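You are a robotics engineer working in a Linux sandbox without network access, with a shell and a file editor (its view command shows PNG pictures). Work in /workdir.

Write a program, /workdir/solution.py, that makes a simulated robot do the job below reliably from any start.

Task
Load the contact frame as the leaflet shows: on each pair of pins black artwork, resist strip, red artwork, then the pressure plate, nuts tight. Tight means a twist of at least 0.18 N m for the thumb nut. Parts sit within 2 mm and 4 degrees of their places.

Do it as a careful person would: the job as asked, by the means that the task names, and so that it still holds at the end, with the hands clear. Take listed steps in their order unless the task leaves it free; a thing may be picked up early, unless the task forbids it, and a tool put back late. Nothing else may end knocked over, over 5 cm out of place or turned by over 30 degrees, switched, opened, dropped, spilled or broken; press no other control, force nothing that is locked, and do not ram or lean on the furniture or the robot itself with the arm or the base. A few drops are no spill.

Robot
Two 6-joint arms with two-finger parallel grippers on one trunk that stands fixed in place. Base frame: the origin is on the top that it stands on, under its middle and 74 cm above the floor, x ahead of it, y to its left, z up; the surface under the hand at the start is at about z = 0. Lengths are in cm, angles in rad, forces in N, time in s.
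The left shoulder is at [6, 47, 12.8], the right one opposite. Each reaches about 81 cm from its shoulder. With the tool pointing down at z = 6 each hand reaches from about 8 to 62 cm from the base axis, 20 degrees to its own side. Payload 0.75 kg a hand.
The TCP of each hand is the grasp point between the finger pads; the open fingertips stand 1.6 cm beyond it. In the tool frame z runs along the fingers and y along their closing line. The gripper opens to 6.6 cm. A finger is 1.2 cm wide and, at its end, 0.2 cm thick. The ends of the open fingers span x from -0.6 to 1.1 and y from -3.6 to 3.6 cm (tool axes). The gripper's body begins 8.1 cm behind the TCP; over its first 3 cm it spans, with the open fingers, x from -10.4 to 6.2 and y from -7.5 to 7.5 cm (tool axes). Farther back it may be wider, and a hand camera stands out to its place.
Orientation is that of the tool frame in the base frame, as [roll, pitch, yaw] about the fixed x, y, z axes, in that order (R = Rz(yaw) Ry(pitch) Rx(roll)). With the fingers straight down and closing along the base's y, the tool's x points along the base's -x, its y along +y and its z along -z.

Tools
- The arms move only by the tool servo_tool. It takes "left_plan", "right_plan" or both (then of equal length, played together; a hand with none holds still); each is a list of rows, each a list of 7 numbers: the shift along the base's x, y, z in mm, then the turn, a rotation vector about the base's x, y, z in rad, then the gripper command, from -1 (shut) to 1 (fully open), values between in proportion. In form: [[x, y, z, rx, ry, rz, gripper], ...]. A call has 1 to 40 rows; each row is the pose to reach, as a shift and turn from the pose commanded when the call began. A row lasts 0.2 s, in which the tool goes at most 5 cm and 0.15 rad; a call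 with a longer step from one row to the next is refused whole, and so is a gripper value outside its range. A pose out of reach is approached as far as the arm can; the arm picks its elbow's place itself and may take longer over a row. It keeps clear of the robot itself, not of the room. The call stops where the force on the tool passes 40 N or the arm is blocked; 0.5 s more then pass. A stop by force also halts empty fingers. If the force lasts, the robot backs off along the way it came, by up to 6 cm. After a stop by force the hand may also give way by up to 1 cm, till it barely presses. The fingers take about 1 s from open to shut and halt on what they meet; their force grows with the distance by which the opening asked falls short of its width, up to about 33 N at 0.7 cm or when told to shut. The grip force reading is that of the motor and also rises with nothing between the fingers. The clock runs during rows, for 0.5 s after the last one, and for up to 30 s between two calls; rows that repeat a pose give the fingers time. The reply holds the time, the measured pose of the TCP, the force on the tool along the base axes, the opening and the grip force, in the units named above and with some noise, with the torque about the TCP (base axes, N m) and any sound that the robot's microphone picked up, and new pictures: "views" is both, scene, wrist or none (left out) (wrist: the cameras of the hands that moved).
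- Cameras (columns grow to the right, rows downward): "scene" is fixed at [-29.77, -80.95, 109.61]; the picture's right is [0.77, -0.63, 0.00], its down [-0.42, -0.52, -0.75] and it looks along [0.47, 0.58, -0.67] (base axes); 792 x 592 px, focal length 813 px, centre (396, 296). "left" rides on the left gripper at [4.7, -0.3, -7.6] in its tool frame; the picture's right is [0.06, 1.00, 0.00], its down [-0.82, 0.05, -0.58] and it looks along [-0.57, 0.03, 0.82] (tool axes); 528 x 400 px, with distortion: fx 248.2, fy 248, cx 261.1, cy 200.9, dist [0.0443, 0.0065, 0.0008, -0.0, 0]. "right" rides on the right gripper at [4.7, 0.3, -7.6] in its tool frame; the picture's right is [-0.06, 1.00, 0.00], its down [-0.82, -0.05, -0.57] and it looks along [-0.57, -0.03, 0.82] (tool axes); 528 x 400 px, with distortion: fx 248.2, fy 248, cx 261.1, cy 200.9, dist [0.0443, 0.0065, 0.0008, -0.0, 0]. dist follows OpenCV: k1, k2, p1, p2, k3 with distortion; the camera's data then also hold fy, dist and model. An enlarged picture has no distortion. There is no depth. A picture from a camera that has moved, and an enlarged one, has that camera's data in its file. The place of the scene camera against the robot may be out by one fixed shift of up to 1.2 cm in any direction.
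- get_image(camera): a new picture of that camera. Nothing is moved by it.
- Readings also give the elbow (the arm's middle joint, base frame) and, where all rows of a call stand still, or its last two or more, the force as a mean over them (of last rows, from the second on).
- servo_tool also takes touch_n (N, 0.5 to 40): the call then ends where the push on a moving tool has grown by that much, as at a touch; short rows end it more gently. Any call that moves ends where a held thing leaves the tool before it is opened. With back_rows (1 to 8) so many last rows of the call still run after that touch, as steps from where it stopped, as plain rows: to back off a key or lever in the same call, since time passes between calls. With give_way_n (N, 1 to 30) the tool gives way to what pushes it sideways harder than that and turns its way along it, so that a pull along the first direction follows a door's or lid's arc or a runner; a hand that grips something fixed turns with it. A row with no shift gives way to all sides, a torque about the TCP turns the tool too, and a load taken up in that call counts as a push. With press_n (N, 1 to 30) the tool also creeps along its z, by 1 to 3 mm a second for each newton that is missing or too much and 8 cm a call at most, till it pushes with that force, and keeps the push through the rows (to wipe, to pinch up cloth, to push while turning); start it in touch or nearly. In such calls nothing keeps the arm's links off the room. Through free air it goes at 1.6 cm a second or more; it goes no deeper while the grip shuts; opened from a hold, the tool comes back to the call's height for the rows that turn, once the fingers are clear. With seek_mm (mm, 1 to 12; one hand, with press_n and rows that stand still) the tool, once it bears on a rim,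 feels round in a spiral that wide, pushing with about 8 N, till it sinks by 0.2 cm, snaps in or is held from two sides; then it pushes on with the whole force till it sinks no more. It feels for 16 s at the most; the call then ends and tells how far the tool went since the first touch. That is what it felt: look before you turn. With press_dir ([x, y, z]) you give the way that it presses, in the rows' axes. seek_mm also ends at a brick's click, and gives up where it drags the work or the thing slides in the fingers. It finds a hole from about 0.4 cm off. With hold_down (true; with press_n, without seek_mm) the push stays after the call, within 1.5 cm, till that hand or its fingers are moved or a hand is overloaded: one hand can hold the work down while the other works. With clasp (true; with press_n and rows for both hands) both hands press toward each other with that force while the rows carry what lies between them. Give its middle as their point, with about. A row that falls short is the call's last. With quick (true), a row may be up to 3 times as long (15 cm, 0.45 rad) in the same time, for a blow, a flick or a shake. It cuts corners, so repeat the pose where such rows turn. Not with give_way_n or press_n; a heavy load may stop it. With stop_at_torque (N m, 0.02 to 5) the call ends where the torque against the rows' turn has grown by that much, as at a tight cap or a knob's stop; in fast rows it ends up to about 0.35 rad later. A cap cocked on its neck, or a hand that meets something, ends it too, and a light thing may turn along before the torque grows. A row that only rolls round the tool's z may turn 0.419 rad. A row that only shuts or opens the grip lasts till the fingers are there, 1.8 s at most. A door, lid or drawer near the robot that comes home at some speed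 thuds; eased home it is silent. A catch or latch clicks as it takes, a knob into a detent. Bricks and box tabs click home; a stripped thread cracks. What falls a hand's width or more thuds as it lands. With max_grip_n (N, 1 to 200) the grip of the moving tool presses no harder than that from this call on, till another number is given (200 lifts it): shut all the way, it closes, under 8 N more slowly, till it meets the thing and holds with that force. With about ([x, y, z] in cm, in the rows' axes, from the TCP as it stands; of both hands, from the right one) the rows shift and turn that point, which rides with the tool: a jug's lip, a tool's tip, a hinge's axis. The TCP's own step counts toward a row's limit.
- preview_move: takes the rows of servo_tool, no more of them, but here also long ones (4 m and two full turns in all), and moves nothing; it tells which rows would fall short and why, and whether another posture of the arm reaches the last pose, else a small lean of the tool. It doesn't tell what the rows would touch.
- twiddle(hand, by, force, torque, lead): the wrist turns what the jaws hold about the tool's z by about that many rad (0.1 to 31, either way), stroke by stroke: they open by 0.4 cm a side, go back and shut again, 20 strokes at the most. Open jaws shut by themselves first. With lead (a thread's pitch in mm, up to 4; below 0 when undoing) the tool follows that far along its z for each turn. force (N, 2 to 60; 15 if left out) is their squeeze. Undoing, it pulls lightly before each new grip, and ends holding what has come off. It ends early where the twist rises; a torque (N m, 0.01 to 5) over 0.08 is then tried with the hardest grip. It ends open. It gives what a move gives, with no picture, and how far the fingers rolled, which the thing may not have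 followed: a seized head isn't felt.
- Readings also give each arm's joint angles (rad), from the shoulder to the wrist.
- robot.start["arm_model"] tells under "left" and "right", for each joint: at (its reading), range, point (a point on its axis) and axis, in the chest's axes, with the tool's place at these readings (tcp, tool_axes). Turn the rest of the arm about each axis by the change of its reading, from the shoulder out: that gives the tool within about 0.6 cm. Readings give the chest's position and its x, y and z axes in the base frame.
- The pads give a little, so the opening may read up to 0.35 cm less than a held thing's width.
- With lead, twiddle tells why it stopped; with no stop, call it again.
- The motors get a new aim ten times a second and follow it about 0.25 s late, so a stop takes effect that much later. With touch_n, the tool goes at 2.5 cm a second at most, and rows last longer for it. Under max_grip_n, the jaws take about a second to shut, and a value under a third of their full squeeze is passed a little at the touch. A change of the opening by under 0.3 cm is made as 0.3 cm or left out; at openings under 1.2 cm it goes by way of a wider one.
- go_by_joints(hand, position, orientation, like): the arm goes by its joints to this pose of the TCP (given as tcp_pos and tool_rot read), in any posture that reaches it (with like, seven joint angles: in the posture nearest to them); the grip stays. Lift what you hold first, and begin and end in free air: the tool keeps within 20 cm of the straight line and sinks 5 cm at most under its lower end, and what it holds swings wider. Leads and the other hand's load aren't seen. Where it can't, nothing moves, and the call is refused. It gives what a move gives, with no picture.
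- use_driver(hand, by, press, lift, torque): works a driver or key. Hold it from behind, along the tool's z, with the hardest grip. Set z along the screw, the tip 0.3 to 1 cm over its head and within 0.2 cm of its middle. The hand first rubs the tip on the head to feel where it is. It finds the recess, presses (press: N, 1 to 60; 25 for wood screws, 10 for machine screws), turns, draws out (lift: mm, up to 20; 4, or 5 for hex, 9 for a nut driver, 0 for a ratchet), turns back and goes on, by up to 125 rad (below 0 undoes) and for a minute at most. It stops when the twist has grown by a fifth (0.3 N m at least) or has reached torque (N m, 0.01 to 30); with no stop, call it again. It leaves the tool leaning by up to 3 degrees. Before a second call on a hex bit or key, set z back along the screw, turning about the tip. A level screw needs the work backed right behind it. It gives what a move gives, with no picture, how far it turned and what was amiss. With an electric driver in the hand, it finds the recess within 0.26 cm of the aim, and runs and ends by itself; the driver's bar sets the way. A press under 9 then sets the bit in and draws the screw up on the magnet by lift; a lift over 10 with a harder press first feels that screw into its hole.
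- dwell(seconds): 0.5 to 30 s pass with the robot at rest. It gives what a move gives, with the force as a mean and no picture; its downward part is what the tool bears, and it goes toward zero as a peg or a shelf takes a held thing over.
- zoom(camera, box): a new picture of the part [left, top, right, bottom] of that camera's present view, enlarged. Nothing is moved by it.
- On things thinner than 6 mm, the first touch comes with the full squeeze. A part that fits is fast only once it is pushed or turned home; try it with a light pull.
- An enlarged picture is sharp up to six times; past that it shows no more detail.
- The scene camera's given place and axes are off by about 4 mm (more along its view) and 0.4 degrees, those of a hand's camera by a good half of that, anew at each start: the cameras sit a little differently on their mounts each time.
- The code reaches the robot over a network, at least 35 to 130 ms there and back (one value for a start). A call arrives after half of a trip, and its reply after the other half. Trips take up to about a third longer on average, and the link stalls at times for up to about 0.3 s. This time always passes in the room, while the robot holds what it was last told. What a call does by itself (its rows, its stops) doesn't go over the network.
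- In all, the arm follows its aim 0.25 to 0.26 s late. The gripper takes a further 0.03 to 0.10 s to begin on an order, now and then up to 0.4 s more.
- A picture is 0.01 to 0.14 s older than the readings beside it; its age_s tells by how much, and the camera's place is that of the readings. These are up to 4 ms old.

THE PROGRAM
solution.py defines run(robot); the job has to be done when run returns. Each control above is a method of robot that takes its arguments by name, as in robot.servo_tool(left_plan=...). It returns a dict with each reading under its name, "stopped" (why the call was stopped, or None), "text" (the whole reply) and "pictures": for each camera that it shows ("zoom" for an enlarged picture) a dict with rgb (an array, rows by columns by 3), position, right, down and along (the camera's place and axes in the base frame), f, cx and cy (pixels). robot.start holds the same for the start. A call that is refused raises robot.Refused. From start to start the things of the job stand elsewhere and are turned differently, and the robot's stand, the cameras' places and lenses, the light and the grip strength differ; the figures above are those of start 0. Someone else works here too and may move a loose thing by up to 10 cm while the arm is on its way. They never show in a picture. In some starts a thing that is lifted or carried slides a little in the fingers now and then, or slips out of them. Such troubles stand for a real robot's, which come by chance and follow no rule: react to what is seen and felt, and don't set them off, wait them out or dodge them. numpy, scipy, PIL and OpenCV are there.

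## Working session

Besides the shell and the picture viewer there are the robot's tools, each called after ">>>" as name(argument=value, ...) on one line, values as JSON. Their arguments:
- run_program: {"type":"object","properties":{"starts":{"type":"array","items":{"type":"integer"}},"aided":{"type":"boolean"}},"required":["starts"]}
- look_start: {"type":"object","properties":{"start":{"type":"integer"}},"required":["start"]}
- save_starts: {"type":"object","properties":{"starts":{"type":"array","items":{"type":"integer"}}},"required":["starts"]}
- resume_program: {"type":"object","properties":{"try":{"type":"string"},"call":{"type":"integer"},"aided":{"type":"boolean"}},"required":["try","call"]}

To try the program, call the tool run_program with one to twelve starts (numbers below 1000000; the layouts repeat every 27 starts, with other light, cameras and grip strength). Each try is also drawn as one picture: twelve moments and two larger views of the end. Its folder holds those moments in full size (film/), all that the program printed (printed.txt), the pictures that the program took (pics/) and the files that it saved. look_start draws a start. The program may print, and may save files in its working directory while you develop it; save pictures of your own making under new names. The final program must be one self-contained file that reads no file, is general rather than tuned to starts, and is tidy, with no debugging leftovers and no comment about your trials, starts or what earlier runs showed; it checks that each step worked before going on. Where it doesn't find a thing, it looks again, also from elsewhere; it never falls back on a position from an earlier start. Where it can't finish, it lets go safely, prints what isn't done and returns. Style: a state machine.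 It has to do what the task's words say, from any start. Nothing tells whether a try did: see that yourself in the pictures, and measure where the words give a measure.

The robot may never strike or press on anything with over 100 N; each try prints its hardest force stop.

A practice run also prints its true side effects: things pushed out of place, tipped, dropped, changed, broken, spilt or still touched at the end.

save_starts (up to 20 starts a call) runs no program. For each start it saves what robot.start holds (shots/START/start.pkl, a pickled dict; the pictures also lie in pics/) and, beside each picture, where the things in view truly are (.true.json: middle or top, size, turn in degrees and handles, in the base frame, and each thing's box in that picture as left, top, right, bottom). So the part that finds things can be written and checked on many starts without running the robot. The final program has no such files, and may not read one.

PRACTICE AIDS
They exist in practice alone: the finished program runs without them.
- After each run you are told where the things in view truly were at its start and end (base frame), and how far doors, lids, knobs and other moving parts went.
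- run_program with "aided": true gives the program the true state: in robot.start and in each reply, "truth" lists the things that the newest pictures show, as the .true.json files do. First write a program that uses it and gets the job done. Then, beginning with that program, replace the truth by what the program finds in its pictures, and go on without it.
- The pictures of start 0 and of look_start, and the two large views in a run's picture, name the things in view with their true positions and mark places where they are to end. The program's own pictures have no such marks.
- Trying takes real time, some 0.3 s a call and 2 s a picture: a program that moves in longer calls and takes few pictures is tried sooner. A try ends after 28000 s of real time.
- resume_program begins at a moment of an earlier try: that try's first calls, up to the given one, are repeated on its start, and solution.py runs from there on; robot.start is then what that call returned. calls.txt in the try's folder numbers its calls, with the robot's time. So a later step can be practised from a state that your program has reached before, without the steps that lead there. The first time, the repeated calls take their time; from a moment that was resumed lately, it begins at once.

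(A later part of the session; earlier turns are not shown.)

>>> run_program(starts=[1], aided=true)

```text
start 1: the program ran to its end; ended at 383 s after 362 calls; force stops 0; side effects: none; picture: runs/040_start1/film.png
truly, at the start (base frame, cm): register pin middle [23.0, 50.1, 2.1], turned 76.0 degrees; register pin middle [22.0, 46.2, 2.1], turned 76.0 degrees; register pin middle [21.1, 42.3, 2.1], turned 76.0 degrees; register pin middle [20.1, 38.4, 2.1], turned 76.0 degrees; bottom artwork middle [32.6, 41.4, 1.6], turned 0.0 degrees; resist strip middle [48.6, 41.5, 1.5], turned 0.0 degrees; top artwork middle [40.6, 41.4, 1.6], turned 0.0 degrees; bottom artwork middle [38.1, -4.8, 1.6], turned -8.0 degrees; resist strip middle [30.2, -3.6, 1.5], turned -8.0 degrees; top artwork middle [46.0, -6.0, 1.6], turned -8.0 degrees; pressure plate middle [46.1, 19.2, 1.7], turned -90.0 degrees; thumb nut middle [34.1, -15.4, 0.8], turned -124.0 degrees; thumb nut middle [16.7, -3.8, 0.8], turned 78.0 degrees; leaflet middle [59.9, -51.0, 13.3], turned -90.0 degrees; spacer sleeve middle [42.5, -33.0, 1.6], turned 90.0 degrees; spacer sleeve middle [36.5, -33.0, 1.6], turned 90.0 degrees
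truly, at the end (base frame, cm): register pin middle [19.1, 19.1, 1.7], turned -3.0 degrees; register pin middle [25.4, 24.0, 2.9], turned 29.0 degrees; register pin middle [36.6, 14.0, 2.9], turned 46.0 degrees; register pin middle [25.4, 14.0, 2.9], turned 42.0 degrees; bottom artwork middle [32.6, 41.4, 1.6], turned 0.0 degrees; resist strip middle [48.6, 41.5, 1.5], turned 0.0 degrees; top artwork middle [40.6, 41.4, 1.6], turned 0.0 degrees; bottom artwork middle [38.1, -4.8, 1.6], turned -8.0 degrees; resist strip middle [30.2, -3.6, 1.5], turned -8.0 degrees; top artwork middle [46.0, -6.0, 1.6], turned -8.0 degrees; pressure plate middle [46.1, 19.2, 1.7], turned -90.0 degrees; thumb nut middle [34.1, -15.4, 0.8], turned -124.0 degrees; thumb nut middle [16.7, -3.8, 0.8], turned 78.0 degrees; artwork rest middle [40.6, 41.4, 0.7], turned -90.0 degrees; register pin holder middle [21.6, 44.2, 0.7], turned -104.0 degrees; spacer sleeve middle [30.5, -33.0, 1.6], turned 90.0 degrees
PLACE: the contact frame is not seen at [30.5 18.7  0. ]
PLACE: the contact frame is not seen at [30.5 18.7 -0.1]
PLACE: the contact frame is not seen at [30.4 18.7  0.1]
PLACE: the contact frame is not seen at [30.4 18.6  0. ]
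PLACE: the contact frame is not seen at [30.5 18.6  0. ]
PLACE: the contact frame is not seen at [30.4 18.7  0.1]
PLACE: the contact frame is not seen at [30.5 18.6  0.1]
PLACE: the contact frame is not seen at [30.5 18.6  0.1]
PLACE: the contact frame is not seen at [30.5 18.6  0.2]
PLACE: the contact frame is not seen at [30.5 18.6  0.1]
Not done: a register pin is not in its place; a black artwork is not in its place; a black artwork is not in its place; a resist strip is not in its place; a resist strip is not in its place; a red artwork is not in its place; a red artwork is not in its place; a pressure plate is not in its place; a thumb nut is not in its place; a thumb nut is not in its place; the nuts are not tight.
cpu 24
```

```bash
cd /workdir; ls; wc -l src/*; cat mk.sh; ls runs | tail -5
```

```text
cal1.pkl
cal1.py
cal2.py
cal3.py
cal4.py
cal5.py
cal6.py
cal7.py
cal8.py
cal9.py
cell0.py
d001_Holder.jpg
d002_Holder.jpg
d002_Pin.jpg
d003_Holder.jpg
d003_Pin.jpg
d004_Holder.jpg
d004_Pin.jpg
d005_Pin.jpg
d005_Strip.jpg
d006_Pin.jpg
d006_Strip.jpg
d007_Pin.jpg
d007_Plate.jpg
d008_Pin.jpg
d008_Plate.jpg
d009_Holder.jpg
d009_Plate.jpg
d010_Holder.jpg
d010_Nut.jpg
d011_Nut.jpg
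d011_Pin.jpg
d012_Nut.jpg
d012_Pin.jpg
d013_Nut.jpg
d013_Pin.jpg
d014_Leaflet.jpg
d014_Pin.jpg
d015_Leaflet.jpg
d015_Pin.jpg
d016_Leaflet.jpg
d016_Pin.jpg
d017_Leaflet.jpg
d017_Pin.jpg
d018_Holder.jpg
d019_Holder.jpg
d019_Pin.jpg
d020_Holder.jpg
d020_Pin.jpg
d021_Holder.jpg
d021_Pin.jpg
d022_Pin.jpg
d022_Strip.jpg
d023_Pin.jpg
d023_Strip.jpg
d024_Pin.jpg
d024_Strip.jpg
d025_Pin.jpg
d025_Strip.jpg
d026_Holder.jpg
d026_Plate.jpg
d027_Pin.jpg
d027_Plate.jpg
d028_Pin.jpg
d028_Plate.jpg
d029_Pin.jpg
d029_Plate.jpg
d030_Nut.jpg
d030_Pin.jpg
d031_Nut.jpg
d031_Pin.jpg
d032_Nut.jpg
d032_Pin.jpg
d033_Leaflet.jpg
d033_Pin.jpg
d034_Holder.jpg
d034_Leaflet.jpg
d035_Holder.jpg
d035_Leaflet.jpg
d036_Leaflet.jpg
d036_Pin.jpg
d037_Frame.jpg
d037_Pin.jpg
d038_Frame.jpg
d038_Pin.jpg
d039_Frame.jpg
d039_Pin.jpg
d040_Frame.jpg
d040_Pin.jpg
d041_Holder.jpg
d041_Pin.jpg
d042_Holder.jpg
d042_Pin.jpg
d043_Holder.jpg
d044_Holder.jpg
d045_Pin.jpg
d045_Strip.jpg
d046_Pin.jpg
d046_Strip.jpg
d047_Pin.jpg
d047_Strip.jpg
d048_Pin.jpg
d048_Strip.jpg
d049_Pin.jpg
d049_Strip.jpg
d050_Pin.jpg
d050_Strip.jpg
d051_Pin.jpg
d051_Plate.jpg
d052_Holder.jpg
d052_Plate.jpg
d053_Pin.jpg
d053_Plate.jpg
d054_Pin.jpg
d054_Plate.jpg
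d055_Nut.jpg
d055_Pin.jpg
d056_Nut.jpg
d056_Pin.jpg
d057_Nut.jpg
d057_Pin.jpg
d058_Leaflet.jpg
d058_Pin.jpg
d059_Leaflet.jpg
d059_Pin.jpg
d060_Holder.jpg
d060_Leaflet.jpg
d061_Leaflet.jpg
d061_Pin.jpg
d062_Holder.jpg
d062_Pin.jpg
d063_Holder.jpg
d063_Pin.jpg
d064_Holder.jpg
d064_Pin.jpg
d065_Holder.jpg
d065_Pin.jpg
d066_Pin.jpg
d066_Strip.jpg
d067_Pin.jpg
d067_Strip.jpg
d068_Holder.jpg
d068_Strip.jpg
d069_Pin.jpg
d069_Strip.jpg
d070_Pin.jpg
d070_Strip.jpg
d071_Pin.jpg
d071_Strip.jpg
d072_Pin.jpg
d072_Strip.jpg
d073_Nut.jpg
d073_Pin.jpg
d074_Nut.jpg
d074_Pin.jpg
d075_Nut.jpg
d075_Pin.jpg
d076_Holder.jpg
d076_Nut.jpg
d077_Holder.jpg
d077_Pin.jpg
d078_Holder.jpg
d078_Pin.jpg
d079_Holder.jpg
d079_Pin.jpg
d080_Holder.jpg
d080_Pin.jpg
d081_Pin.jpg
d081_Strip.jpg
d082_Pin.jpg
d082_Strip.jpg
d083_Pin.jpg
d083_Strip.jpg
d084_Holder.jpg
d084_Strip.jpg
d085_Holder.jpg
d085_Strip.jpg
d086_Pin.jpg
d086_Strip.jpg
d087_Pin.jpg
d087_Strip.jpg
d088_Pin.jpg
d088_Plate.jpg
d089_Pin.jpg
d089_Plate.jpg
d090_Nut.jpg
d090_Pin.jpg
d091_Nut.jpg
d091_Pin.jpg
d092_Nut.jpg
d092_Pin.jpg
d093_Holder.jpg
d093_Nut.jpg
d094_Holder.jpg
d094_Leaflet.jpg
d095_Leaflet.jpg
d095_Pin.jpg
d096_Leaflet.jpg
d096_Pin.jpg
d097_Leaflet.jpg
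d097_Pin.jpg
d098_Holder.jpg
d098_Pin.jpg
d099_Holder.jpg
d099_Pin.jpg
d1000_Leaflet.jpg
d1001_Leaflet.jpg
d1002_Leaflet.jpg
d1003_Leaflet.jpg
d1004_Frame.jpg
d1005_Frame.jpg
d1006_Frame.jpg
d1007_Frame.jpg
d1008_Holder.jpg
d1009_Holder.jpg
d100_Holder.jpg
d100_Pin.jpg
d1010_Holder.jpg
d1011_Holder.jpg
d1012_Strip.jpg
d1013_Strip.jpg
d1014_Strip.jpg
d1015_Strip.jpg
d1016_Strip.jpg
d1017_Strip.jpg
d1018_Strip.jpg
d1019_Strip.jpg
d101_Holder.jpg
d101_Pin.jpg
d1020_Strip.jpg
d1021_Strip.jpg
d1022_Plate.jpg
d1023_Plate.jpg
d1024_Nut.jpg
d1025_Nut.jpg
d1026_Nut.jpg
d1027_Nut.jpg
d1028_Leaflet.jpg
d1029_Leaflet.jpg
d102_Holder.jpg
d102_Strip.jpg
d1030_Leaflet.jpg
d1031_Leaflet.jpg
d1032_Frame.jpg
d1033_Frame.jpg
d1034_Frame.jpg
d1035_Frame.jpg
d1036_Holder.jpg
d1037_Holder.jpg
d1038_Holder.jpg
d1039_Holder.jpg
d103_Pin.jpg
d103_Strip.jpg
d1040_Strip.jpg
d1041_Strip.jpg
d1042_Strip.jpg
d1043_Strip.jpg
d1044_Strip.jpg
d1045_Strip.jpg
d1046_Strip.jpg
d1047_Strip.jpg
d1048_Strip.jpg
d1049_Strip.jpg
d104_Pin.jpg
d104_Strip.jpg
d1050_Plate.jpg
d1051_Plate.jpg
d1052_Plate.jpg
d1053_Plate.jpg
d1054_Nut.jpg
d1055_Nut.jpg
d1056_Nut.jpg
d1057_Nut.jpg
d1058_Leaflet.jpg
d1059_Leaflet.jpg
d105_Pin.jpg
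d105_Plate.jpg
d1060_Leaflet.jpg
d1061_Leaflet.jpg
d1062_Holder.jpg
d1063_Holder.jpg
d1064_Holder.jpg
d1065_Holder.jpg
d1066_Strip.jpg
d1067_Strip.jpg
d1068_Strip.jpg
d1069_Plate.jpg
d106_Pin.jpg
d106_Plate.jpg
d1070_Plate.jpg
d1071_Nut.jpg
d1072_Nut.jpg
d1073_Nut.jpg
d1074_Nut.jpg
d1075_Leaflet.jpg
d1076_Leaflet.jpg
d1077_Leaflet.jpg
d1078_Leaflet.jpg
d1079_Frame.jpg
d107_Pin.jpg
d107_Plate.jpg
d1080_Frame.jpg
d1081_Frame.jpg
d1082_Frame.jpg
d1083_Holder.jpg
d1084_Holder.jpg
d1085_Holder.jpg
d1086_Holder.jpg
d1087_Strip.jpg
d1088_Strip.jpg
d1089_Strip.jpg
d108_Pin.jpg
d108_Plate.jpg
d1090_Strip.jpg
d1091_Strip.jpg
d1092_Strip.jpg
d1093_Strip.jpg
d1094_Strip.jpg
d1095_Strip.jpg
d1096_Strip.jpg
d1097_Strip.jpg
d1098_Strip.jpg
d1099_Plate.jpg
d109_Nut.jpg
d109_Pin.jpg
d1100_Plate.jpg
d1101_Plate.jpg
d1102_Plate.jpg
d1103_Nut.jpg
d1104_Nut.jpg
d1105_Nut.jpg
d1106_Nut.jpg
d1107_Leaflet.jpg
d1108_Leaflet.jpg
d1109_Leaflet.jpg
d110_Holder.jpg
d110_Nut.jpg
d1110_Leaflet.jpg
d1111_Frame.jpg
d1112_Frame.jpg
d1113_Frame.jpg
d1114_Frame.jpg
d1115_Holder.jpg
d1116_Holder.jpg
d1117_Holder.jpg
d1118_Holder.jpg
d1119_Strip.jpg
d111_Nut.jpg
d111_Pin.jpg
d1120_Strip.jpg
d1121_Strip.jpg
d1122_Strip.jpg
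d1123_Strip.jpg
d1124_Strip.jpg
d1125_Strip.jpg
d1126_Strip.jpg
d1127_Strip.jpg
d1128_Strip.jpg
d1129_Plate.jpg
d112_Nut.jpg
d112_Pin.jpg
d1130_Plate.jpg
d1131_Plate.jpg
d1132_Plate.jpg
d1133_Nut.jpg
d1134_Nut.jpg
d1135_Nut.jpg
d1136_Nut.jpg
d1137_Leaflet.jpg
d1138_Leaflet.jpg
d1139_Leaflet.jpg
d113_Leaflet.jpg
d113_Pin.jpg
d1140_Leaflet.jpg
d1141_Frame.jpg
d1142_Frame.jpg
d1143_Frame.jpg
d1144_Frame.jpg
d1145_Holder.jpg
d1146_Holder.jpg
d1147_Holder.jpg
d1148_Holder.jpg
d1149_Strip.jpg
d114_Leaflet.jpg
d114_Pin.jpg
d1150_Strip.jpg
d1151_Strip.jpg
d1152_Strip.jpg
d1153_Strip.jpg
d1154_Strip.jpg
d1155_Strip.jpg
d1156_Strip.jpg
d1157_Strip.jpg
d1158_Strip.jpg
d1159_Strip.jpg
d115_Leaflet.jpg
d115_Pin.jpg
d1160_Plate.jpg
d1161_Plate.jpg
d1162_Plate.jpg
d1163_Plate.jpg
d1164_Nut.jpg
d1165_Nut.jpg
d1166_Nut.jpg
d1167_Nut.jpg
d1168_Leaflet.jpg
d1169_Leaflet.jpg
d116_Leaflet.jpg
d116_Pin.jpg
d1170_Leaflet.jpg
d1171_Leaflet.jpg
d1172_Frame.jpg
d1173_Frame.jpg
d1174_Frame.jpg
d1175_Frame.jpg
d1176_Holder.jpg
d1177_Holder.jpg
d1178_Holder.jpg
d1179_Holder.jpg
d117_Frame.jpg
d117_Pin.jpg
d1180_Strip.jpg
d1181_Strip.jpg
d1182_Strip.jpg
d1183_Strip.jpg
d1184_Strip.jpg
d1185_Strip.jpg
d1186_Strip.jpg
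d1187_Strip.jpg
d1188_Strip.jpg
d1189_Plate.jpg
d118_Holder.jpg
d1190_Plate.jpg
d1191_Plate.jpg
d1192_Plate.jpg
d1193_Nut.jpg
d1194_Nut.jpg
d1195_Nut.jpg
d1196_Nut.jpg
d1197_Leaflet.jpg
d1198_Leaflet.jpg
d1199_Leaflet.jpg
d119_Holder.jpg
d1200_Leaflet.jpg
d1201_Holder.jpg
d1202_Holder.jpg
d1203_Holder.jpg
d1204_Holder.jpg
d1205_Strip.jpg
d1206_Strip.jpg
d1207_Strip.jpg
d1208_Strip.jpg
d1209_Strip.jpg
d120_Holder.jpg
d120_Pin.jpg
d1210_Strip.jpg
d1211_Strip.jpg
d1212_Strip.jpg
d1213_Plate.jpg
d1214_Nut.jpg
d1215_Nut.jpg
d1216_Nut.jpg
d1217_Nut.jpg
d1218_Leaflet.jpg
d1219_Leaflet.jpg
d121_Holder.jpg
d121_Pin.jpg
d1220_Leaflet.jpg
d1221_Leaflet.jpg
d1222_Frame.jpg
d1223_Frame.jpg
d1224_Frame.jpg
d1225_Frame.jpg
d1226_Holder.jpg
d1227_Holder.jpg
d1228_Holder.jpg
d1229_Holder.jpg
d122_Pin.jpg
d122_Strip.jpg
d1230_Strip.jpg
d1231_Strip.jpg
d1232_Strip.jpg
d1233_Strip.jpg
d1234_Strip.jpg
d1235_Strip.jpg
d1236_Strip.jpg
d1237_Strip.jpg
d1238_Strip.jpg
d1239_Strip.jpg
d123_Pin.jpg
d123_Strip.jpg
d1240_Plate.jpg
d1241_Plate.jpg
d1242_Plate.jpg
d1243_Plate.jpg
d1244_Nut.jpg
d1245_Nut.jpg
d1246_Nut.jpg
d1247_Nut.jpg
d1248_Leaflet.jpg
d1249_Leaflet.jpg
d124_Pin.jpg
d124_Strip.jpg
d1250_Leaflet.jpg
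d1251_Leaflet.jpg
d1252_Frame.jpg
d1253_Frame.jpg
d1254_Frame.jpg
d1255_Holder.jpg
d1256_Holder.jpg
d1257_Holder.jpg
d1258_Holder.jpg
d1259_Strip.jpg
d125_Pin.jpg
d125_Strip.jpg
d1260_Strip.jpg
d1261_Strip.jpg
d1262_Strip.jpg
d1263_Strip.jpg
d1264_Strip.jpg
d1265_Strip.jpg
d1266_Strip.jpg
d1267_Strip.jpg
d1268_Strip.jpg
d1269_Strip.jpg
d126_Pin.jpg
d126_Strip.jpg
d1270_Plate.jpg
d1271_Plate.jpg
d1272_Plate.jpg
d1273_Plate.jpg
d1274_Nut.jpg
d1275_Nut.jpg
d1276_Nut.jpg
d1277_Nut.jpg
d1278_Leaflet.jpg
d1279_Leaflet.jpg
d127_Holder.jpg
d127_Strip.jpg
d1280_Leaflet.jpg
d1281_Leaflet.jpg
d1282_Frame.jpg
d1283_Frame.jpg
d1284_Frame.jpg
d1285_Frame.jpg
d1286_Holder.jpg
d1287_Holder.jpg
d1288_Holder.jpg
d1289_Holder.jpg
d128_Pin.jpg
d128_Strip.jpg
d1290_Strip.jpg
d1291_Strip.jpg
d1292_Strip.jpg
d1293_Strip.jpg
d1294_Strip.jpg
d1295_Strip.jpg
d1296_Strip.jpg
d1297_Strip.jpg
d1298_Strip.jpg
d1299_Strip.jpg
d129_Pin.jpg
d129_Strip.jpg
d1300_Plate.jpg
d1301_Plate.jpg
d1302_Plate.jpg
d1303_Plate.jpg
d1304_Nut.jpg
d1305_Nut.jpg
d1306_Nut.jpg
d1307_Nut.jpg
d1308_Leaflet.jpg
d1309_Leaflet.jpg
d130_Pin.jpg
d130_Strip.jpg
d1310_Leaflet.jpg
d1311_Leaflet.jpg
d1312_Frame.jpg
d1313_Frame.jpg
d1314_Holder.jpg
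d1315_Holder.jpg
d1316_Holder.jpg
d1317_Holder.jpg
d1318_Strip.jpg
d1319_Strip.jpg
d131_Pin.jpg
d131_Plate.jpg
d1320_Strip.jpg
d1321_Strip.jpg
d1322_Strip.jpg
d1323_Strip.jpg
d1324_Strip.jpg
d1325_Strip.jpg
d1326_Nut.jpg
d1327_Nut.jpg
d1328_Nut.jpg
d1329_Nut.jpg
d132_Pin.jpg
d132_Plate.jpg
d1330_Leaflet.jpg
d1331_Leaflet.jpg
d1332_Leaflet.jpg
d1333_Leaflet.jpg
d1334_Frame.jpg
d1335_Frame.jpg
d1336_Frame.jpg
d1337_Frame.jpg
d1338_Holder.jpg
d1339_Holder.jpg
d133_Pin.jpg
d133_Plate.jpg
d1340_Holder.jpg
d1341_Holder.jpg
d1342_Strip.jpg
d1343_Strip.jpg
d1344_Strip.jpg
d1345_Strip.jpg
d1346_Strip.jpg
d1347_Strip.jpg
d1348_Strip.jpg
d1349_Strip.jpg
d134_Pin.jpg
d134_Plate.jpg
d1350_Strip.jpg
d1351_Plate.jpg
d1352_Plate.jpg
d1353_Plate.jpg
d1354_Plate.jpg
d1355_Nut.jpg
d1356_Nut.jpg
d1357_Nut.jpg
d1358_Nut.jpg
d1359_Leaflet.jpg
d135_Nut.jpg
d1360_Leaflet.jpg
d1361_Leaflet.jpg
d1362_Leaflet.jpg
d1363_Frame.jpg
d1364_Frame.jpg
d1365_Frame.jpg
d1366_Frame.jpg
d1367_Holder.jpg
d1368_Holder.jpg
d1369_Holder.jpg
d136_Nut.jpg
d1370_Holder.jpg
d1371_Strip.jpg
d1372_Strip.jpg
d1373_Strip.jpg
d1374_Strip.jpg
d1375_Strip.jpg
d1376_Strip.jpg
d1377_Strip.jpg
d1378_Strip.jpg
d1379_Strip.jpg
d137_Nut.jpg
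d1380_Strip.jpg
d1381_Plate.jpg
d1382_Plate.jpg
d1383_Plate.jpg
d1384_Plate.jpg
d1385_Nut.jpg
d1386_Nut.jpg
d1387_Nut.jpg
d1388_Nut.jpg
d1389_Leaflet.jpg
d138_Leaflet.jpg
d1390_Leaflet.jpg
d1391_Leaflet.jpg
d1392_Leaflet.jpg
d1393_Frame.jpg
d1394_Frame.jpg
d1395_Frame.jpg
d1396_Frame.jpg
d1397_Holder.jpg
d1398_Holder.jpg
d1399_Holder.jpg
d139_Leaflet.jpg
d1400_Holder.jpg
d1401_Strip.jpg
d1402_Strip.jpg
d1403_Strip.jpg
d1404_Strip.jpg
d1405_Strip.jpg
d1406_Strip.jpg
d1407_Strip.jpg
d1408_Strip.jpg
d1409_Strip.jpg
d140_Leaflet.jpg
d1410_Strip.jpg
d1411_Plate.jpg
d1412_Plate.jpg
d1413_Plate.jpg
d1414_Plate.jpg
d1415_Nut.jpg
d1416_Nut.jpg
d1417_Nut.jpg
d1418_Nut.jpg
d1419_Leaflet.jpg
d141_Leaflet.jpg
d1420_Leaflet.jpg
d1421_Leaflet.jpg
d1422_Leaflet.jpg
d142_Frame.jpg
d143_Frame.jpg
d144_Frame.jpg
d145_Frame.jpg
d146_Holder.jpg
d147_Holder.jpg
d148_Holder.jpg
d149_Holder.jpg
d150_Strip.jpg
d151_Strip.jpg
d152_Strip.jpg
d153_Strip.jpg
d154_Strip.jpg
d155_Strip.jpg
d156_Strip.jpg
d157_Plate.jpg
d158_Plate.jpg
d159_Plate.jpg
d160_Plate.jpg
d161_Leaflet.jpg
d162_Leaflet.jpg
d163_Leaflet.jpg
d164_Leaflet.jpg
d165_Holder.jpg
d166_Holder.jpg
d167_Holder.jpg
d168_Holder.jpg
d169_Strip.jpg
d170_Strip.jpg
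d171_Strip.jpg
d172_Strip.jpg
d173_Strip.jpg
d174_Nut.jpg
d175_Nut.jpg
d176_Nut.jpg
d177_Nut.jpg
d178_Holder.jpg
d179_Holder.jpg
d180_Holder.jpg
d181_Holder.jpg
d182_Strip.jpg
d183_Strip.jpg
d184_Strip.jpg
d185_Strip.jpg
d186_Strip.jpg
d187_Strip.jpg
d188_Strip.jpg
d189_Nut.jpg
d190_Nut.jpg
d191_Nut.jpg
d192_Nut.jpg
d193_Leaflet.jpg
d194_Leaflet.jpg
d195_Leaflet.jpg
d196_Leaflet.jpg
d197_Holder.jpg
d198_Holder.jpg
d199_Holder.jpg
d200_Holder.jpg
d201_Strip.jpg
d202_Strip.jpg
d203_Plate.jpg
d204_Plate.jpg
d205_Plate.jpg
d206_Nut.jpg
d207_Nut.jpg
d208_Nut.jpg
d209_Nut.jpg
d210_Leaflet.jpg
d211_Leaflet.jpg
d212_Leaflet.jpg
d213_Leaflet.jpg
d214_Holder.jpg
d215_Holder.jpg
d216_Holder.jpg
d217_Holder.jpg
d218_Strip.jpg
d219_Strip.jpg
d220_Strip.jpg
d221_Strip.jpg
d222_Strip.jpg
d223_Plate.jpg
d224_Plate.jpg
d225_Plate.jpg
d226_Plate.jpg
d227_Nut.jpg
d228_Nut.jpg
d229_Nut.jpg
d230_Nut.jpg
d231_Leaflet.jpg
d232_Leaflet.jpg
d233_Leaflet.jpg
d234_Leaflet.jpg
d235_Frame.jpg
d236_Frame.jpg
d237_Frame.jpg
d238_Frame.jpg
d239_Holder.jpg
d240_Holder.jpg
d241_Holder.jpg
d242_Holder.jpg
d243_Strip.jpg
d244_Strip.jpg
d245_Strip.jpg
d246_Strip.jpg
d247_Strip.jpg
d248_Strip.jpg
d249_Plate.jpg
d250_Plate.jpg
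d251_Plate.jpg
d252_Plate.jpg
d253_Nut.jpg
d254_Nut.jpg
d255_Nut.jpg
d256_Leaflet.jpg
d257_Leaflet.jpg
d258_Leaflet.jpg
d259_Leaflet.jpg
d260_Holder.jpg
d261_Holder.jpg
d262_Holder.jpg
d263_Holder.jpg
d264_Strip.jpg
d265_Strip.jpg
d266_Strip.jpg
d267_Nut.jpg
d268_Holder.jpg
d269_Holder.jpg
d270_Holder.jpg
d271_Holder.jpg
d272_Strip.jpg
d273_Strip.jpg
d274_Strip.jpg
d275_Strip.jpg
d276_Strip.jpg
d277_Strip.jpg
d278_Strip.jpg
d279_Plate.jpg
d280_Nut.jpg
d281_Nut.jpg
d282_Nut.jpg
d283_Nut.jpg
d284_Leaflet.jpg
d285_Leaflet.jpg
d286_Leaflet.jpg
d287_Leaflet.jpg
d288_Frame.jpg
d289_Frame.jpg
d290_Frame.jpg
d291_Frame.jpg
d292_Holder.jpg
d293_Holder.jpg
d294_Holder.jpg
d295_Holder.jpg
d296_Strip.jpg
d297_Strip.jpg
d298_Strip.jpg
d299_Strip.jpg
d300_Strip.jpg
d301_Strip.jpg
d302_Strip.jpg
d303_Strip.jpg
d304_Strip.jpg
d305_Plate.jpg
d306_Plate.jpg
d307_Plate.jpg
d308_Plate.jpg
d309_Nut.jpg
d310_Nut.jpg
d311_Nut.jpg
d312_Nut.jpg
d313_Leaflet.jpg
d314_Leaflet.jpg
d315_Leaflet.jpg
d316_Leaflet.jpg
d317_Frame.jpg
d318_Frame.jpg
d319_Frame.jpg
d320_Frame.jpg
d321_Holder.jpg
d322_Holder.jpg
d323_Holder.jpg
d324_Holder.jpg
d325_Strip.jpg
d326_Strip.jpg
d327_Strip.jpg
d328_Strip.jpg
d329_Strip.jpg
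d330_Strip.jpg
d331_Strip.jpg
d332_Strip.jpg
d333_Strip.jpg
d334_Strip.jpg
d335_Strip.jpg
d336_Plate.jpg
d337_Plate.jpg
d338_Plate.jpg
d339_Plate.jpg
d340_Nut.jpg
d341_Nut.jpg
d342_Nut.jpg
d343_Nut.jpg
d344_Leaflet.jpg
d345_Leaflet.jpg
d346_Leaflet.jpg
d347_Leaflet.jpg
d348_Frame.jpg
d349_Frame.jpg
d350_Frame.jpg
d351_Frame.jpg
d352_Holder.jpg
d353_Holder.jpg
d354_Holder.jpg
d355_Holder.jpg
d356_Strip.jpg
d357_Strip.jpg
d358_Strip.jpg
d359_Strip.jpg
d360_Strip.jpg
d361_Strip.jpg
d362_Strip.jpg
d363_Strip.jpg
d364_Strip.jpg
d365_Strip.jpg
d366_Strip.jpg
d367_Plate.jpg
d368_Plate.jpg
d369_Plate.jpg
d370_Plate.jpg
d371_Nut.jpg
d372_Nut.jpg
d373_Nut.jpg
d374_Nut.jpg
d375_Leaflet.jpg
d376_Leaflet.jpg
d377_Leaflet.jpg
d378_Leaflet.jpg
d379_Frame.jpg
d380_Frame.jpg
d381_Frame.jpg
d382_Frame.jpg
d383_Holder.jpg
d384_Holder.jpg
d385_Holder.jpg
d386_Holder.jpg
d387_Strip.jpg
d388_Strip.jpg
d389_Strip.jpg
d390_Strip.jpg
d391_Strip.jpg
d392_Strip.jpg
d393_Strip.jpg
d394_Strip.jpg
d395_Strip.jpg
d396_Plate.jpg
d397_Plate.jpg
d398_Plate.jpg
d399_Plate.jpg
d400_Nut.jpg
d401_Nut.jpg
d402_Nut.jpg
d403_Nut.jpg
d404_Leaflet.jpg
d405_Leaflet.jpg
d406_Leaflet.jpg
d407_Leaflet.jpg
d408_Frame.jpg
d409_Frame.jpg
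d410_Frame.jpg
d411_Frame.jpg
d412_Holder.jpg
d413_Holder.jpg
d414_Holder.jpg
d415_Holder.jpg
d416_Strip.jpg
d417_Strip.jpg
d418_Strip.jpg
d419_Strip.jpg
d420_Strip.jpg
d421_Strip.jpg
d422_Strip.jpg
d423_Strip.jpg
d424_Strip.jpg
d425_Strip.jpg
d426_Strip.jpg
d427_Strip.jpg
d428_Plate.jpg
d429_Plate.jpg
d430_Plate.jpg
d431_Plate.jpg
d432_Nut.jpg
d433_Nut.jpg
d434_Nut.jpg
d435_Nut.jpg
d436_Leaflet.jpg
d437_Leaflet.jpg
d438_Leaflet.jpg
d439_Leaflet.jpg
d440_Frame.jpg
d441_Frame.jpg
d442_Frame.jpg
d443_Frame.jpg
d444_Holder.jpg
d445_Holder.jpg
d446_Holder.jpg
d447_Holder.jpg
d448_Strip.jpg
d449_Strip.jpg
d450_Strip.jpg
d451_Strip.jpg
d452_Strip.jpg
d453_Strip.jpg
d454_Plate.jpg
d455_Plate.jpg
d456_Plate.jpg
d457_Plate.jpg
d458_Nut.jpg
d459_Nut.jpg
d460_Nut.jpg
d461_Nut.jpg
d462_Leaflet.jpg
d463_Leaflet.jpg
d464_Leaflet.jpg
d465_Leaflet.jpg
d466_Frame.jpg
d467_Frame.jpg
d468_Frame.jpg
d469_Frame.jpg
d470_Holder.jpg
d471_Holder.jpg
d472_Holder.jpg
d473_Holder.jpg
d474_Strip.jpg
d475_Strip.jpg
d476_Strip.jpg
d477_Strip.jpg
d478_Strip.jpg
d479_Strip.jpg
d480_Strip.jpg
d481_Strip.jpg
d482_Strip.jpg
d483_Plate.jpg
d484_Plate.jpg
d485_Plate.jpg
d486_Plate.jpg
d487_Nut.jpg
d488_Nut.jpg
d489_Nut.jpg
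d490_Nut.jpg
d491_Leaflet.jpg
d492_Leaflet.jpg
d493_Leaflet.jpg
d494_Leaflet.jpg
d495_Frame.jpg
d496_Frame.jpg
d497_Frame.jpg
d498_Frame.jpg
d499_Holder.jpg
d500_Holder.jpg
d501_Holder.jpg
d502_Holder.jpg
d503_Strip.jpg
d504_Strip.jpg
d505_Strip.jpg
d506_Strip.jpg
d507_Strip.jpg
d508_Strip.jpg
d509_Strip.jpg
d510_Strip.jpg
d511_Strip.jpg
d512_Strip.jpg
d513_Plate.jpg
d514_Plate.jpg
d515_Plate.jpg
d516_Plate.jpg
d517_Nut.jpg
d518_Nut.jpg
d519_Nut.jpg
d520_Nut.jpg
d521_Leaflet.jpg
d522_Leaflet.jpg
d523_Leaflet.jpg
d524_Leaflet.jpg
d525_Frame.jpg
d526_Holder.jpg
d527_Holder.jpg
d528_Holder.jpg
d529_Holder.jpg
d530_Strip.jpg
d531_Strip.jpg
d532_Strip.jpg
d533_Strip.jpg
d534_Strip.jpg
d535_Strip.jpg
d536_Strip.jpg
d537_Strip.jpg
d538_Strip.jpg
d539_Strip.jpg
d540_Plate.jpg
d541_Plate.jpg
d542_Nut.jpg
d543_Nut.jpg
d544_Nut.jpg
d545_Nut.jpg
d546_Leaflet.jpg
d547_Leaflet.jpg
d548_Leaflet.jpg
d549_Leaflet.jpg
d550_Frame.jpg
d551_Frame.jpg
d552_Holder.jpg
d553_Holder.jpg
d554_Holder.jpg
d555_Holder.jpg
d556_Strip.jpg
d557_Strip.jpg
d558_Strip.jpg
d559_Strip.jpg
d560_Strip.jpg
d561_Strip.jpg
d562_Nut.jpg
d563_Nut.jpg
d564_Nut.jpg
d565_Nut.jpg
d566_Leaflet.jpg
d567_Leaflet.jpg
d568_Leaflet.jpg
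d569_Leaflet.jpg
d570_Frame.jpg
d571_Frame.jpg
d572_Frame.jpg
d573_Frame.jpg
d574_Holder.jpg
d575_Holder.jpg
d576_Holder.jpg
d577_Holder.jpg
d578_Strip.jpg
d579_Strip.jpg
d580_Strip.jpg
d581_Strip.jpg
d582_Strip.jpg
d583_Strip.jpg
d584_Strip.jpg
d585_Strip.jpg
d586_Strip.jpg
d587_Strip.jpg
d588_Strip.jpg
d589_Strip.jpg
d590_Plate.jpg
d591_Plate.jpg
d592_Plate.jpg
d593_Plate.jpg
d594_Nut.jpg
d595_Nut.jpg
d596_Nut.jpg
d597_Nut.jpg
d598_Leaflet.jpg
d599_Leaflet.jpg
d600_Leaflet.jpg
d601_Leaflet.jpg
d602_Frame.jpg
d603_Frame.jpg
d604_Frame.jpg
d605_Frame.jpg
d606_Holder.jpg
d607_Holder.jpg
d608_Holder.jpg
d609_Holder.jpg
d610_Strip.jpg
d611_Strip.jpg
d612_Strip.jpg
d613_Strip.jpg
d614_Strip.jpg
d615_Strip.jpg
d616_Strip.jpg
d617_Strip.jpg
d618_Strip.jpg
d619_Strip.jpg
d620_Strip.jpg
d621_Plate.jpg
d622_Plate.jpg
d623_Plate.jpg
d624_Plate.jpg
d625_Nut.jpg
d626_Nut.jpg
d627_Nut.jpg
d628_Nut.jpg
d629_Leaflet.jpg
d630_Leaflet.jpg
d631_Leaflet.jpg
d632_Leaflet.jpg
d633_Frame.jpg
d634_Frame.jpg
d635_Frame.jpg
d636_Frame.jpg
d637_Holder.jpg
d638_Holder.jpg
d639_Holder.jpg
d640_Holder.jpg
d641_Strip.jpg
d642_Strip.jpg
d643_Strip.jpg
d644_Strip.jpg
d645_Strip.jpg
d646_Strip.jpg
d647_Strip.jpg
d648_Strip.jpg
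d649_Strip.jpg
d650_Strip.jpg
d651_Nut.jpg
d652_Nut.jpg
d653_Leaflet.jpg
d654_Leaflet.jpg
d655_Leaflet.jpg
d656_Leaflet.jpg
d657_Frame.jpg
d658_Frame.jpg
d659_Frame.jpg
d660_Frame.jpg
d661_Holder.jpg
d662_Holder.jpg
d663_Holder.jpg
d664_Holder.jpg
d665_Strip.jpg
d666_Strip.jpg
d667_Strip.jpg
d668_Strip.jpg
d669_Strip.jpg
d670_Strip.jpg
d671_Strip.jpg
d672_Strip.jpg
d673_Strip.jpg
d674_Plate.jpg
d675_Plate.jpg
d676_Nut.jpg
d677_Nut.jpg
d678_Nut.jpg
d679_Nut.jpg
d680_Leaflet.jpg
d681_Leaflet.jpg
d682_Leaflet.jpg
d683_Leaflet.jpg
d684_Frame.jpg
d685_Frame.jpg
d686_Frame.jpg
d687_Frame.jpg
d688_Holder.jpg
d689_Holder.jpg
d690_Holder.jpg
d691_Holder.jpg
d692_Strip.jpg
d693_Strip.jpg
d694_Strip.jpg
d695_Strip.jpg
d696_Strip.jpg
d697_Strip.jpg
d698_Strip.jpg
d699_Strip.jpg
d700_Strip.jpg
d701_Strip.jpg
d702_Strip.jpg
d703_Plate.jpg
d704_Plate.jpg
d705_Plate.jpg
d706_Plate.jpg
d707_Nut.jpg
d708_Nut.jpg
d709_Nut.jpg
d710_Nut.jpg
d711_Leaflet.jpg
d712_Leaflet.jpg
d713_Leaflet.jpg
d714_Leaflet.jpg
d715_Frame.jpg
d716_Frame.jpg
d717_Frame.jpg
d718_Frame.jpg
d719_Holder.jpg
d720_Holder.jpg
d721_Holder.jpg
d722_Holder.jpg
d723_Strip.jpg
d724_Strip.jpg
d725_Strip.jpg
d726_Strip.jpg
d727_Strip.jpg
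d728_Strip.jpg
d729_Strip.jpg
d730_Strip.jpg
d731_Strip.jpg
d732_Strip.jpg
d733_Strip.jpg
d734_Strip.jpg
d735_Plate.jpg
d736_Plate.jpg
d737_Nut.jpg
d738_Nut.jpg
d739_Nut.jpg
d740_Nut.jpg
d741_Leaflet.jpg
d742_Leaflet.jpg
d743_Leaflet.jpg
d744_Leaflet.jpg
d745_Frame.jpg
d746_Frame.jpg
d747_Frame.jpg
d748_Frame.jpg
d749_Holder.jpg
d750_Holder.jpg
d751_Holder.jpg
d752_Holder.jpg
d753_Strip.jpg
d754_Strip.jpg
d755_Strip.jpg
d756_Strip.jpg
d757_Strip.jpg
d758_Strip.jpg
d759_Strip.jpg
d760_Strip.jpg
d761_Strip.jpg
d762_Strip.jpg
d763_Strip.jpg
d764_Plate.jpg
d765_Plate.jpg
d766_Plate.jpg
d767_Plate.jpg
d768_Nut.jpg
d769_Nut.jpg
d770_Nut.jpg
d771_Nut.jpg
d772_Leaflet.jpg
d773_Leaflet.jpg
d774_Leaflet.jpg
d775_Leaflet.jpg
d776_Frame.jpg
d777_Frame.jpg
d778_Holder.jpg
d779_Holder.jpg
d780_Holder.jpg
d781_Holder.jpg
d782_Strip.jpg
d783_Strip.jpg
d784_Strip.jpg
d785_Strip.jpg
d786_Strip.jpg
d787_Strip.jpg
d788_Strip.jpg
d789_Strip.jpg
d790_Strip.jpg
d791_Strip.jpg
d792_Nut.jpg
d793_Nut.jpg
d794_Nut.jpg
d795_Nut.jpg
d796_Leaflet.jpg
d797_Leaflet.jpg
d798_Leaflet.jpg
d799_Leaflet.jpg
d800_Frame.jpg
d801_Frame.jpg
d802_Frame.jpg
d803_Frame.jpg
d804_Holder.jpg
d805_Holder.jpg
d806_Holder.jpg
d807_Holder.jpg
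d808_Strip.jpg
d809_Strip.jpg
d810_Strip.jpg
d811_Strip.jpg
d812_Strip.jpg
d813_Strip.jpg
d814_Strip.jpg
d815_Strip.jpg
d816_Strip.jpg
d817_Strip.jpg
d818_Plate.jpg
d819_Plate.jpg
d820_Plate.jpg
d821_Plate.jpg
d822_Nut.jpg
d823_Nut.jpg
d824_Nut.jpg
d825_Nut.jpg
d826_Leaflet.jpg
d827_Leaflet.jpg
d828_Leaflet.jpg
d829_Leaflet.jpg
d830_Frame.jpg
d831_Holder.jpg
d832_Holder.jpg
d833_Holder.jpg
d834_Holder.jpg
d835_Strip.jpg
d836_Strip.jpg
d837_Strip.jpg
d838_Strip.jpg
d839_Strip.jpg
d840_Nut.jpg
d841_Nut.jpg
d842_Nut.jpg
d843_Nut.jpg
d844_Leaflet.jpg
d845_Leaflet.jpg
d846_Leaflet.jpg
d847_Leaflet.jpg
d848_Frame.jpg
d849_Frame.jpg
d850_Frame.jpg
d851_Frame.jpg
d852_Holder.jpg
d853_Holder.jpg
d854_Holder.jpg
d855_Holder.jpg
d856_Strip.jpg
d857_Strip.jpg
d858_Strip.jpg
d859_Strip.jpg
d860_Strip.jpg
d861_Strip.jpg
d862_Strip.jpg
d863_Strip.jpg
d864_Strip.jpg
d865_Strip.jpg
d866_Strip.jpg
d867_Strip.jpg
d868_Plate.jpg
d869_Plate.jpg
d870_Plate.jpg
d871_Plate.jpg
d872_Nut.jpg
d873_Nut.jpg
d874_Nut.jpg
d875_Nut.jpg
d876_Leaflet.jpg
d877_Leaflet.jpg
d878_Leaflet.jpg
d879_Leaflet.jpg
d880_Frame.jpg
d881_Frame.jpg
d882_Frame.jpg
d883_Frame.jpg
d884_Holder.jpg
d885_Holder.jpg
d886_Holder.jpg
d887_Holder.jpg
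d888_Strip.jpg
d889_Strip.jpg
d890_Strip.jpg
d891_Strip.jpg
d892_Strip.jpg
d893_Strip.jpg
d894_Strip.jpg
d895_Strip.jpg
d896_Strip.jpg
d897_Strip.jpg
d898_Strip.jpg
d899_Strip.jpg
d900_Plate.jpg
d901_Plate.jpg
d902_Plate.jpg
d903_Plate.jpg
d904_Nut.jpg
d905_Nut.jpg
d906_Nut.jpg
d907_Nut.jpg
d908_Leaflet.jpg
d909_Leaflet.jpg
d910_Leaflet.jpg
d911_Leaflet.jpg
d912_Frame.jpg
d913_Frame.jpg
d914_Frame.jpg
d915_Frame.jpg
d916_Holder.jpg
d917_Holder.jpg
d918_Holder.jpg
d919_Holder.jpg
d920_Strip.jpg
d921_Strip.jpg
d922_Strip.jpg
d923_Strip.jpg
d924_Strip.jpg
d925_Strip.jpg
d926_Strip.jpg
d927_Strip.jpg
d928_Strip.jpg
d929_Plate.jpg
d930_Plate.jpg
d931_Plate.jpg
d932_Plate.jpg
d933_Nut.jpg
d934_Nut.jpg
d935_Nut.jpg
d936_Nut.jpg
d937_Leaflet.jpg
d938_Leaflet.jpg
d939_Leaflet.jpg
d940_Leaflet.jpg
d941_Frame.jpg
d942_Frame.jpg
d943_Frame.jpg
d944_Frame.jpg
d945_Holder.jpg
d946_Holder.jpg
d947_Holder.jpg
d948_Holder.jpg
d949_Strip.jpg
d950_Strip.jpg
d951_Strip.jpg
d952_Strip.jpg
d953_Strip.jpg
d954_Strip.jpg
d955_Strip.jpg
d956_Strip.jpg
d957_Strip.jpg
d958_Strip.jpg
d959_Strip.jpg
d960_Plate.jpg
d961_Plate.jpg
d962_Plate.jpg
d963_Plate.jpg
d964_Nut.jpg
d965_Nut.jpg
d966_Nut.jpg
d967_Nut.jpg
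d968_Leaflet.jpg
d969_Leaflet.jpg
d970_Leaflet.jpg
d971_Leaflet.jpg
d972_Frame.jpg
d973_Frame.jpg
d974_Frame.jpg
d975_Frame.jpg
d976_Holder.jpg
d977_Holder.jpg
d978_Holder.jpg
d979_Holder.jpg
d980_Strip.jpg
d981_Strip.jpg
d982_Strip.jpg
d983_Strip.jpg
d984_Strip.jpg
d985_Strip.jpg
d986_Strip.jpg
d987_Strip.jpg
d988_Strip.jpg
d989_Strip.jpg
d990_Strip.jpg
d991_Strip.jpg
d992_Plate.jpg
d993_Plate.jpg
d994_Plate.jpg
d995_Plate.jpg
d996_Nut.jpg
d997_Nut.jpg
d998_Nut.jpg
d999_Nut.jpg
devlib.py
dv.py
e1.py
e10.py
e11.py
e12.py
e13.py
e14.py
e15.py
e16.py
e2.py
e3.py
e4.py
e5.py
e6.py
e7.py
e8.py
e9.py
exphead.py
geomfit.py
kin.py
lay.py
lib.py
m.py
mk.sh
pics
reach.py
runs
s1.py
s2.py
s3.py
s4.py
s5.py
s6.py
sag.py
sag2.py
shots
solution.py
src
src_v1
src_v2
start0
t1.py
t2.py
t3.py
trace.py
v
   81 src/10_geom.py
  273 src/20_edges.py
  119 src/30_shapes.py
  100 src/33_kinds.py
  118 src/35_search.py
  403 src/40_arm.py
   84 src/50_bench.py
  295 src/60_hand.py
  220 src/70_job.py
 1693 total
#!/bin/bash
# usage: mk.sh [dev tail files]
cd /workdir
python3 - "$@" <<'P'
import glob,sys
parts=[open(f).read().strip('\n') for f in sorted(glob.glob('src/*.py'))+sys.argv[1:]]
open('solution.py','w').write('\n\n\n'.join(parts)+'\n')
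P
python3 -c "import ast;ast.parse(open('solution.py').read())" && wc -l solution.py
039_start22
039_start5
039_start7
039_start9
040_start1
```

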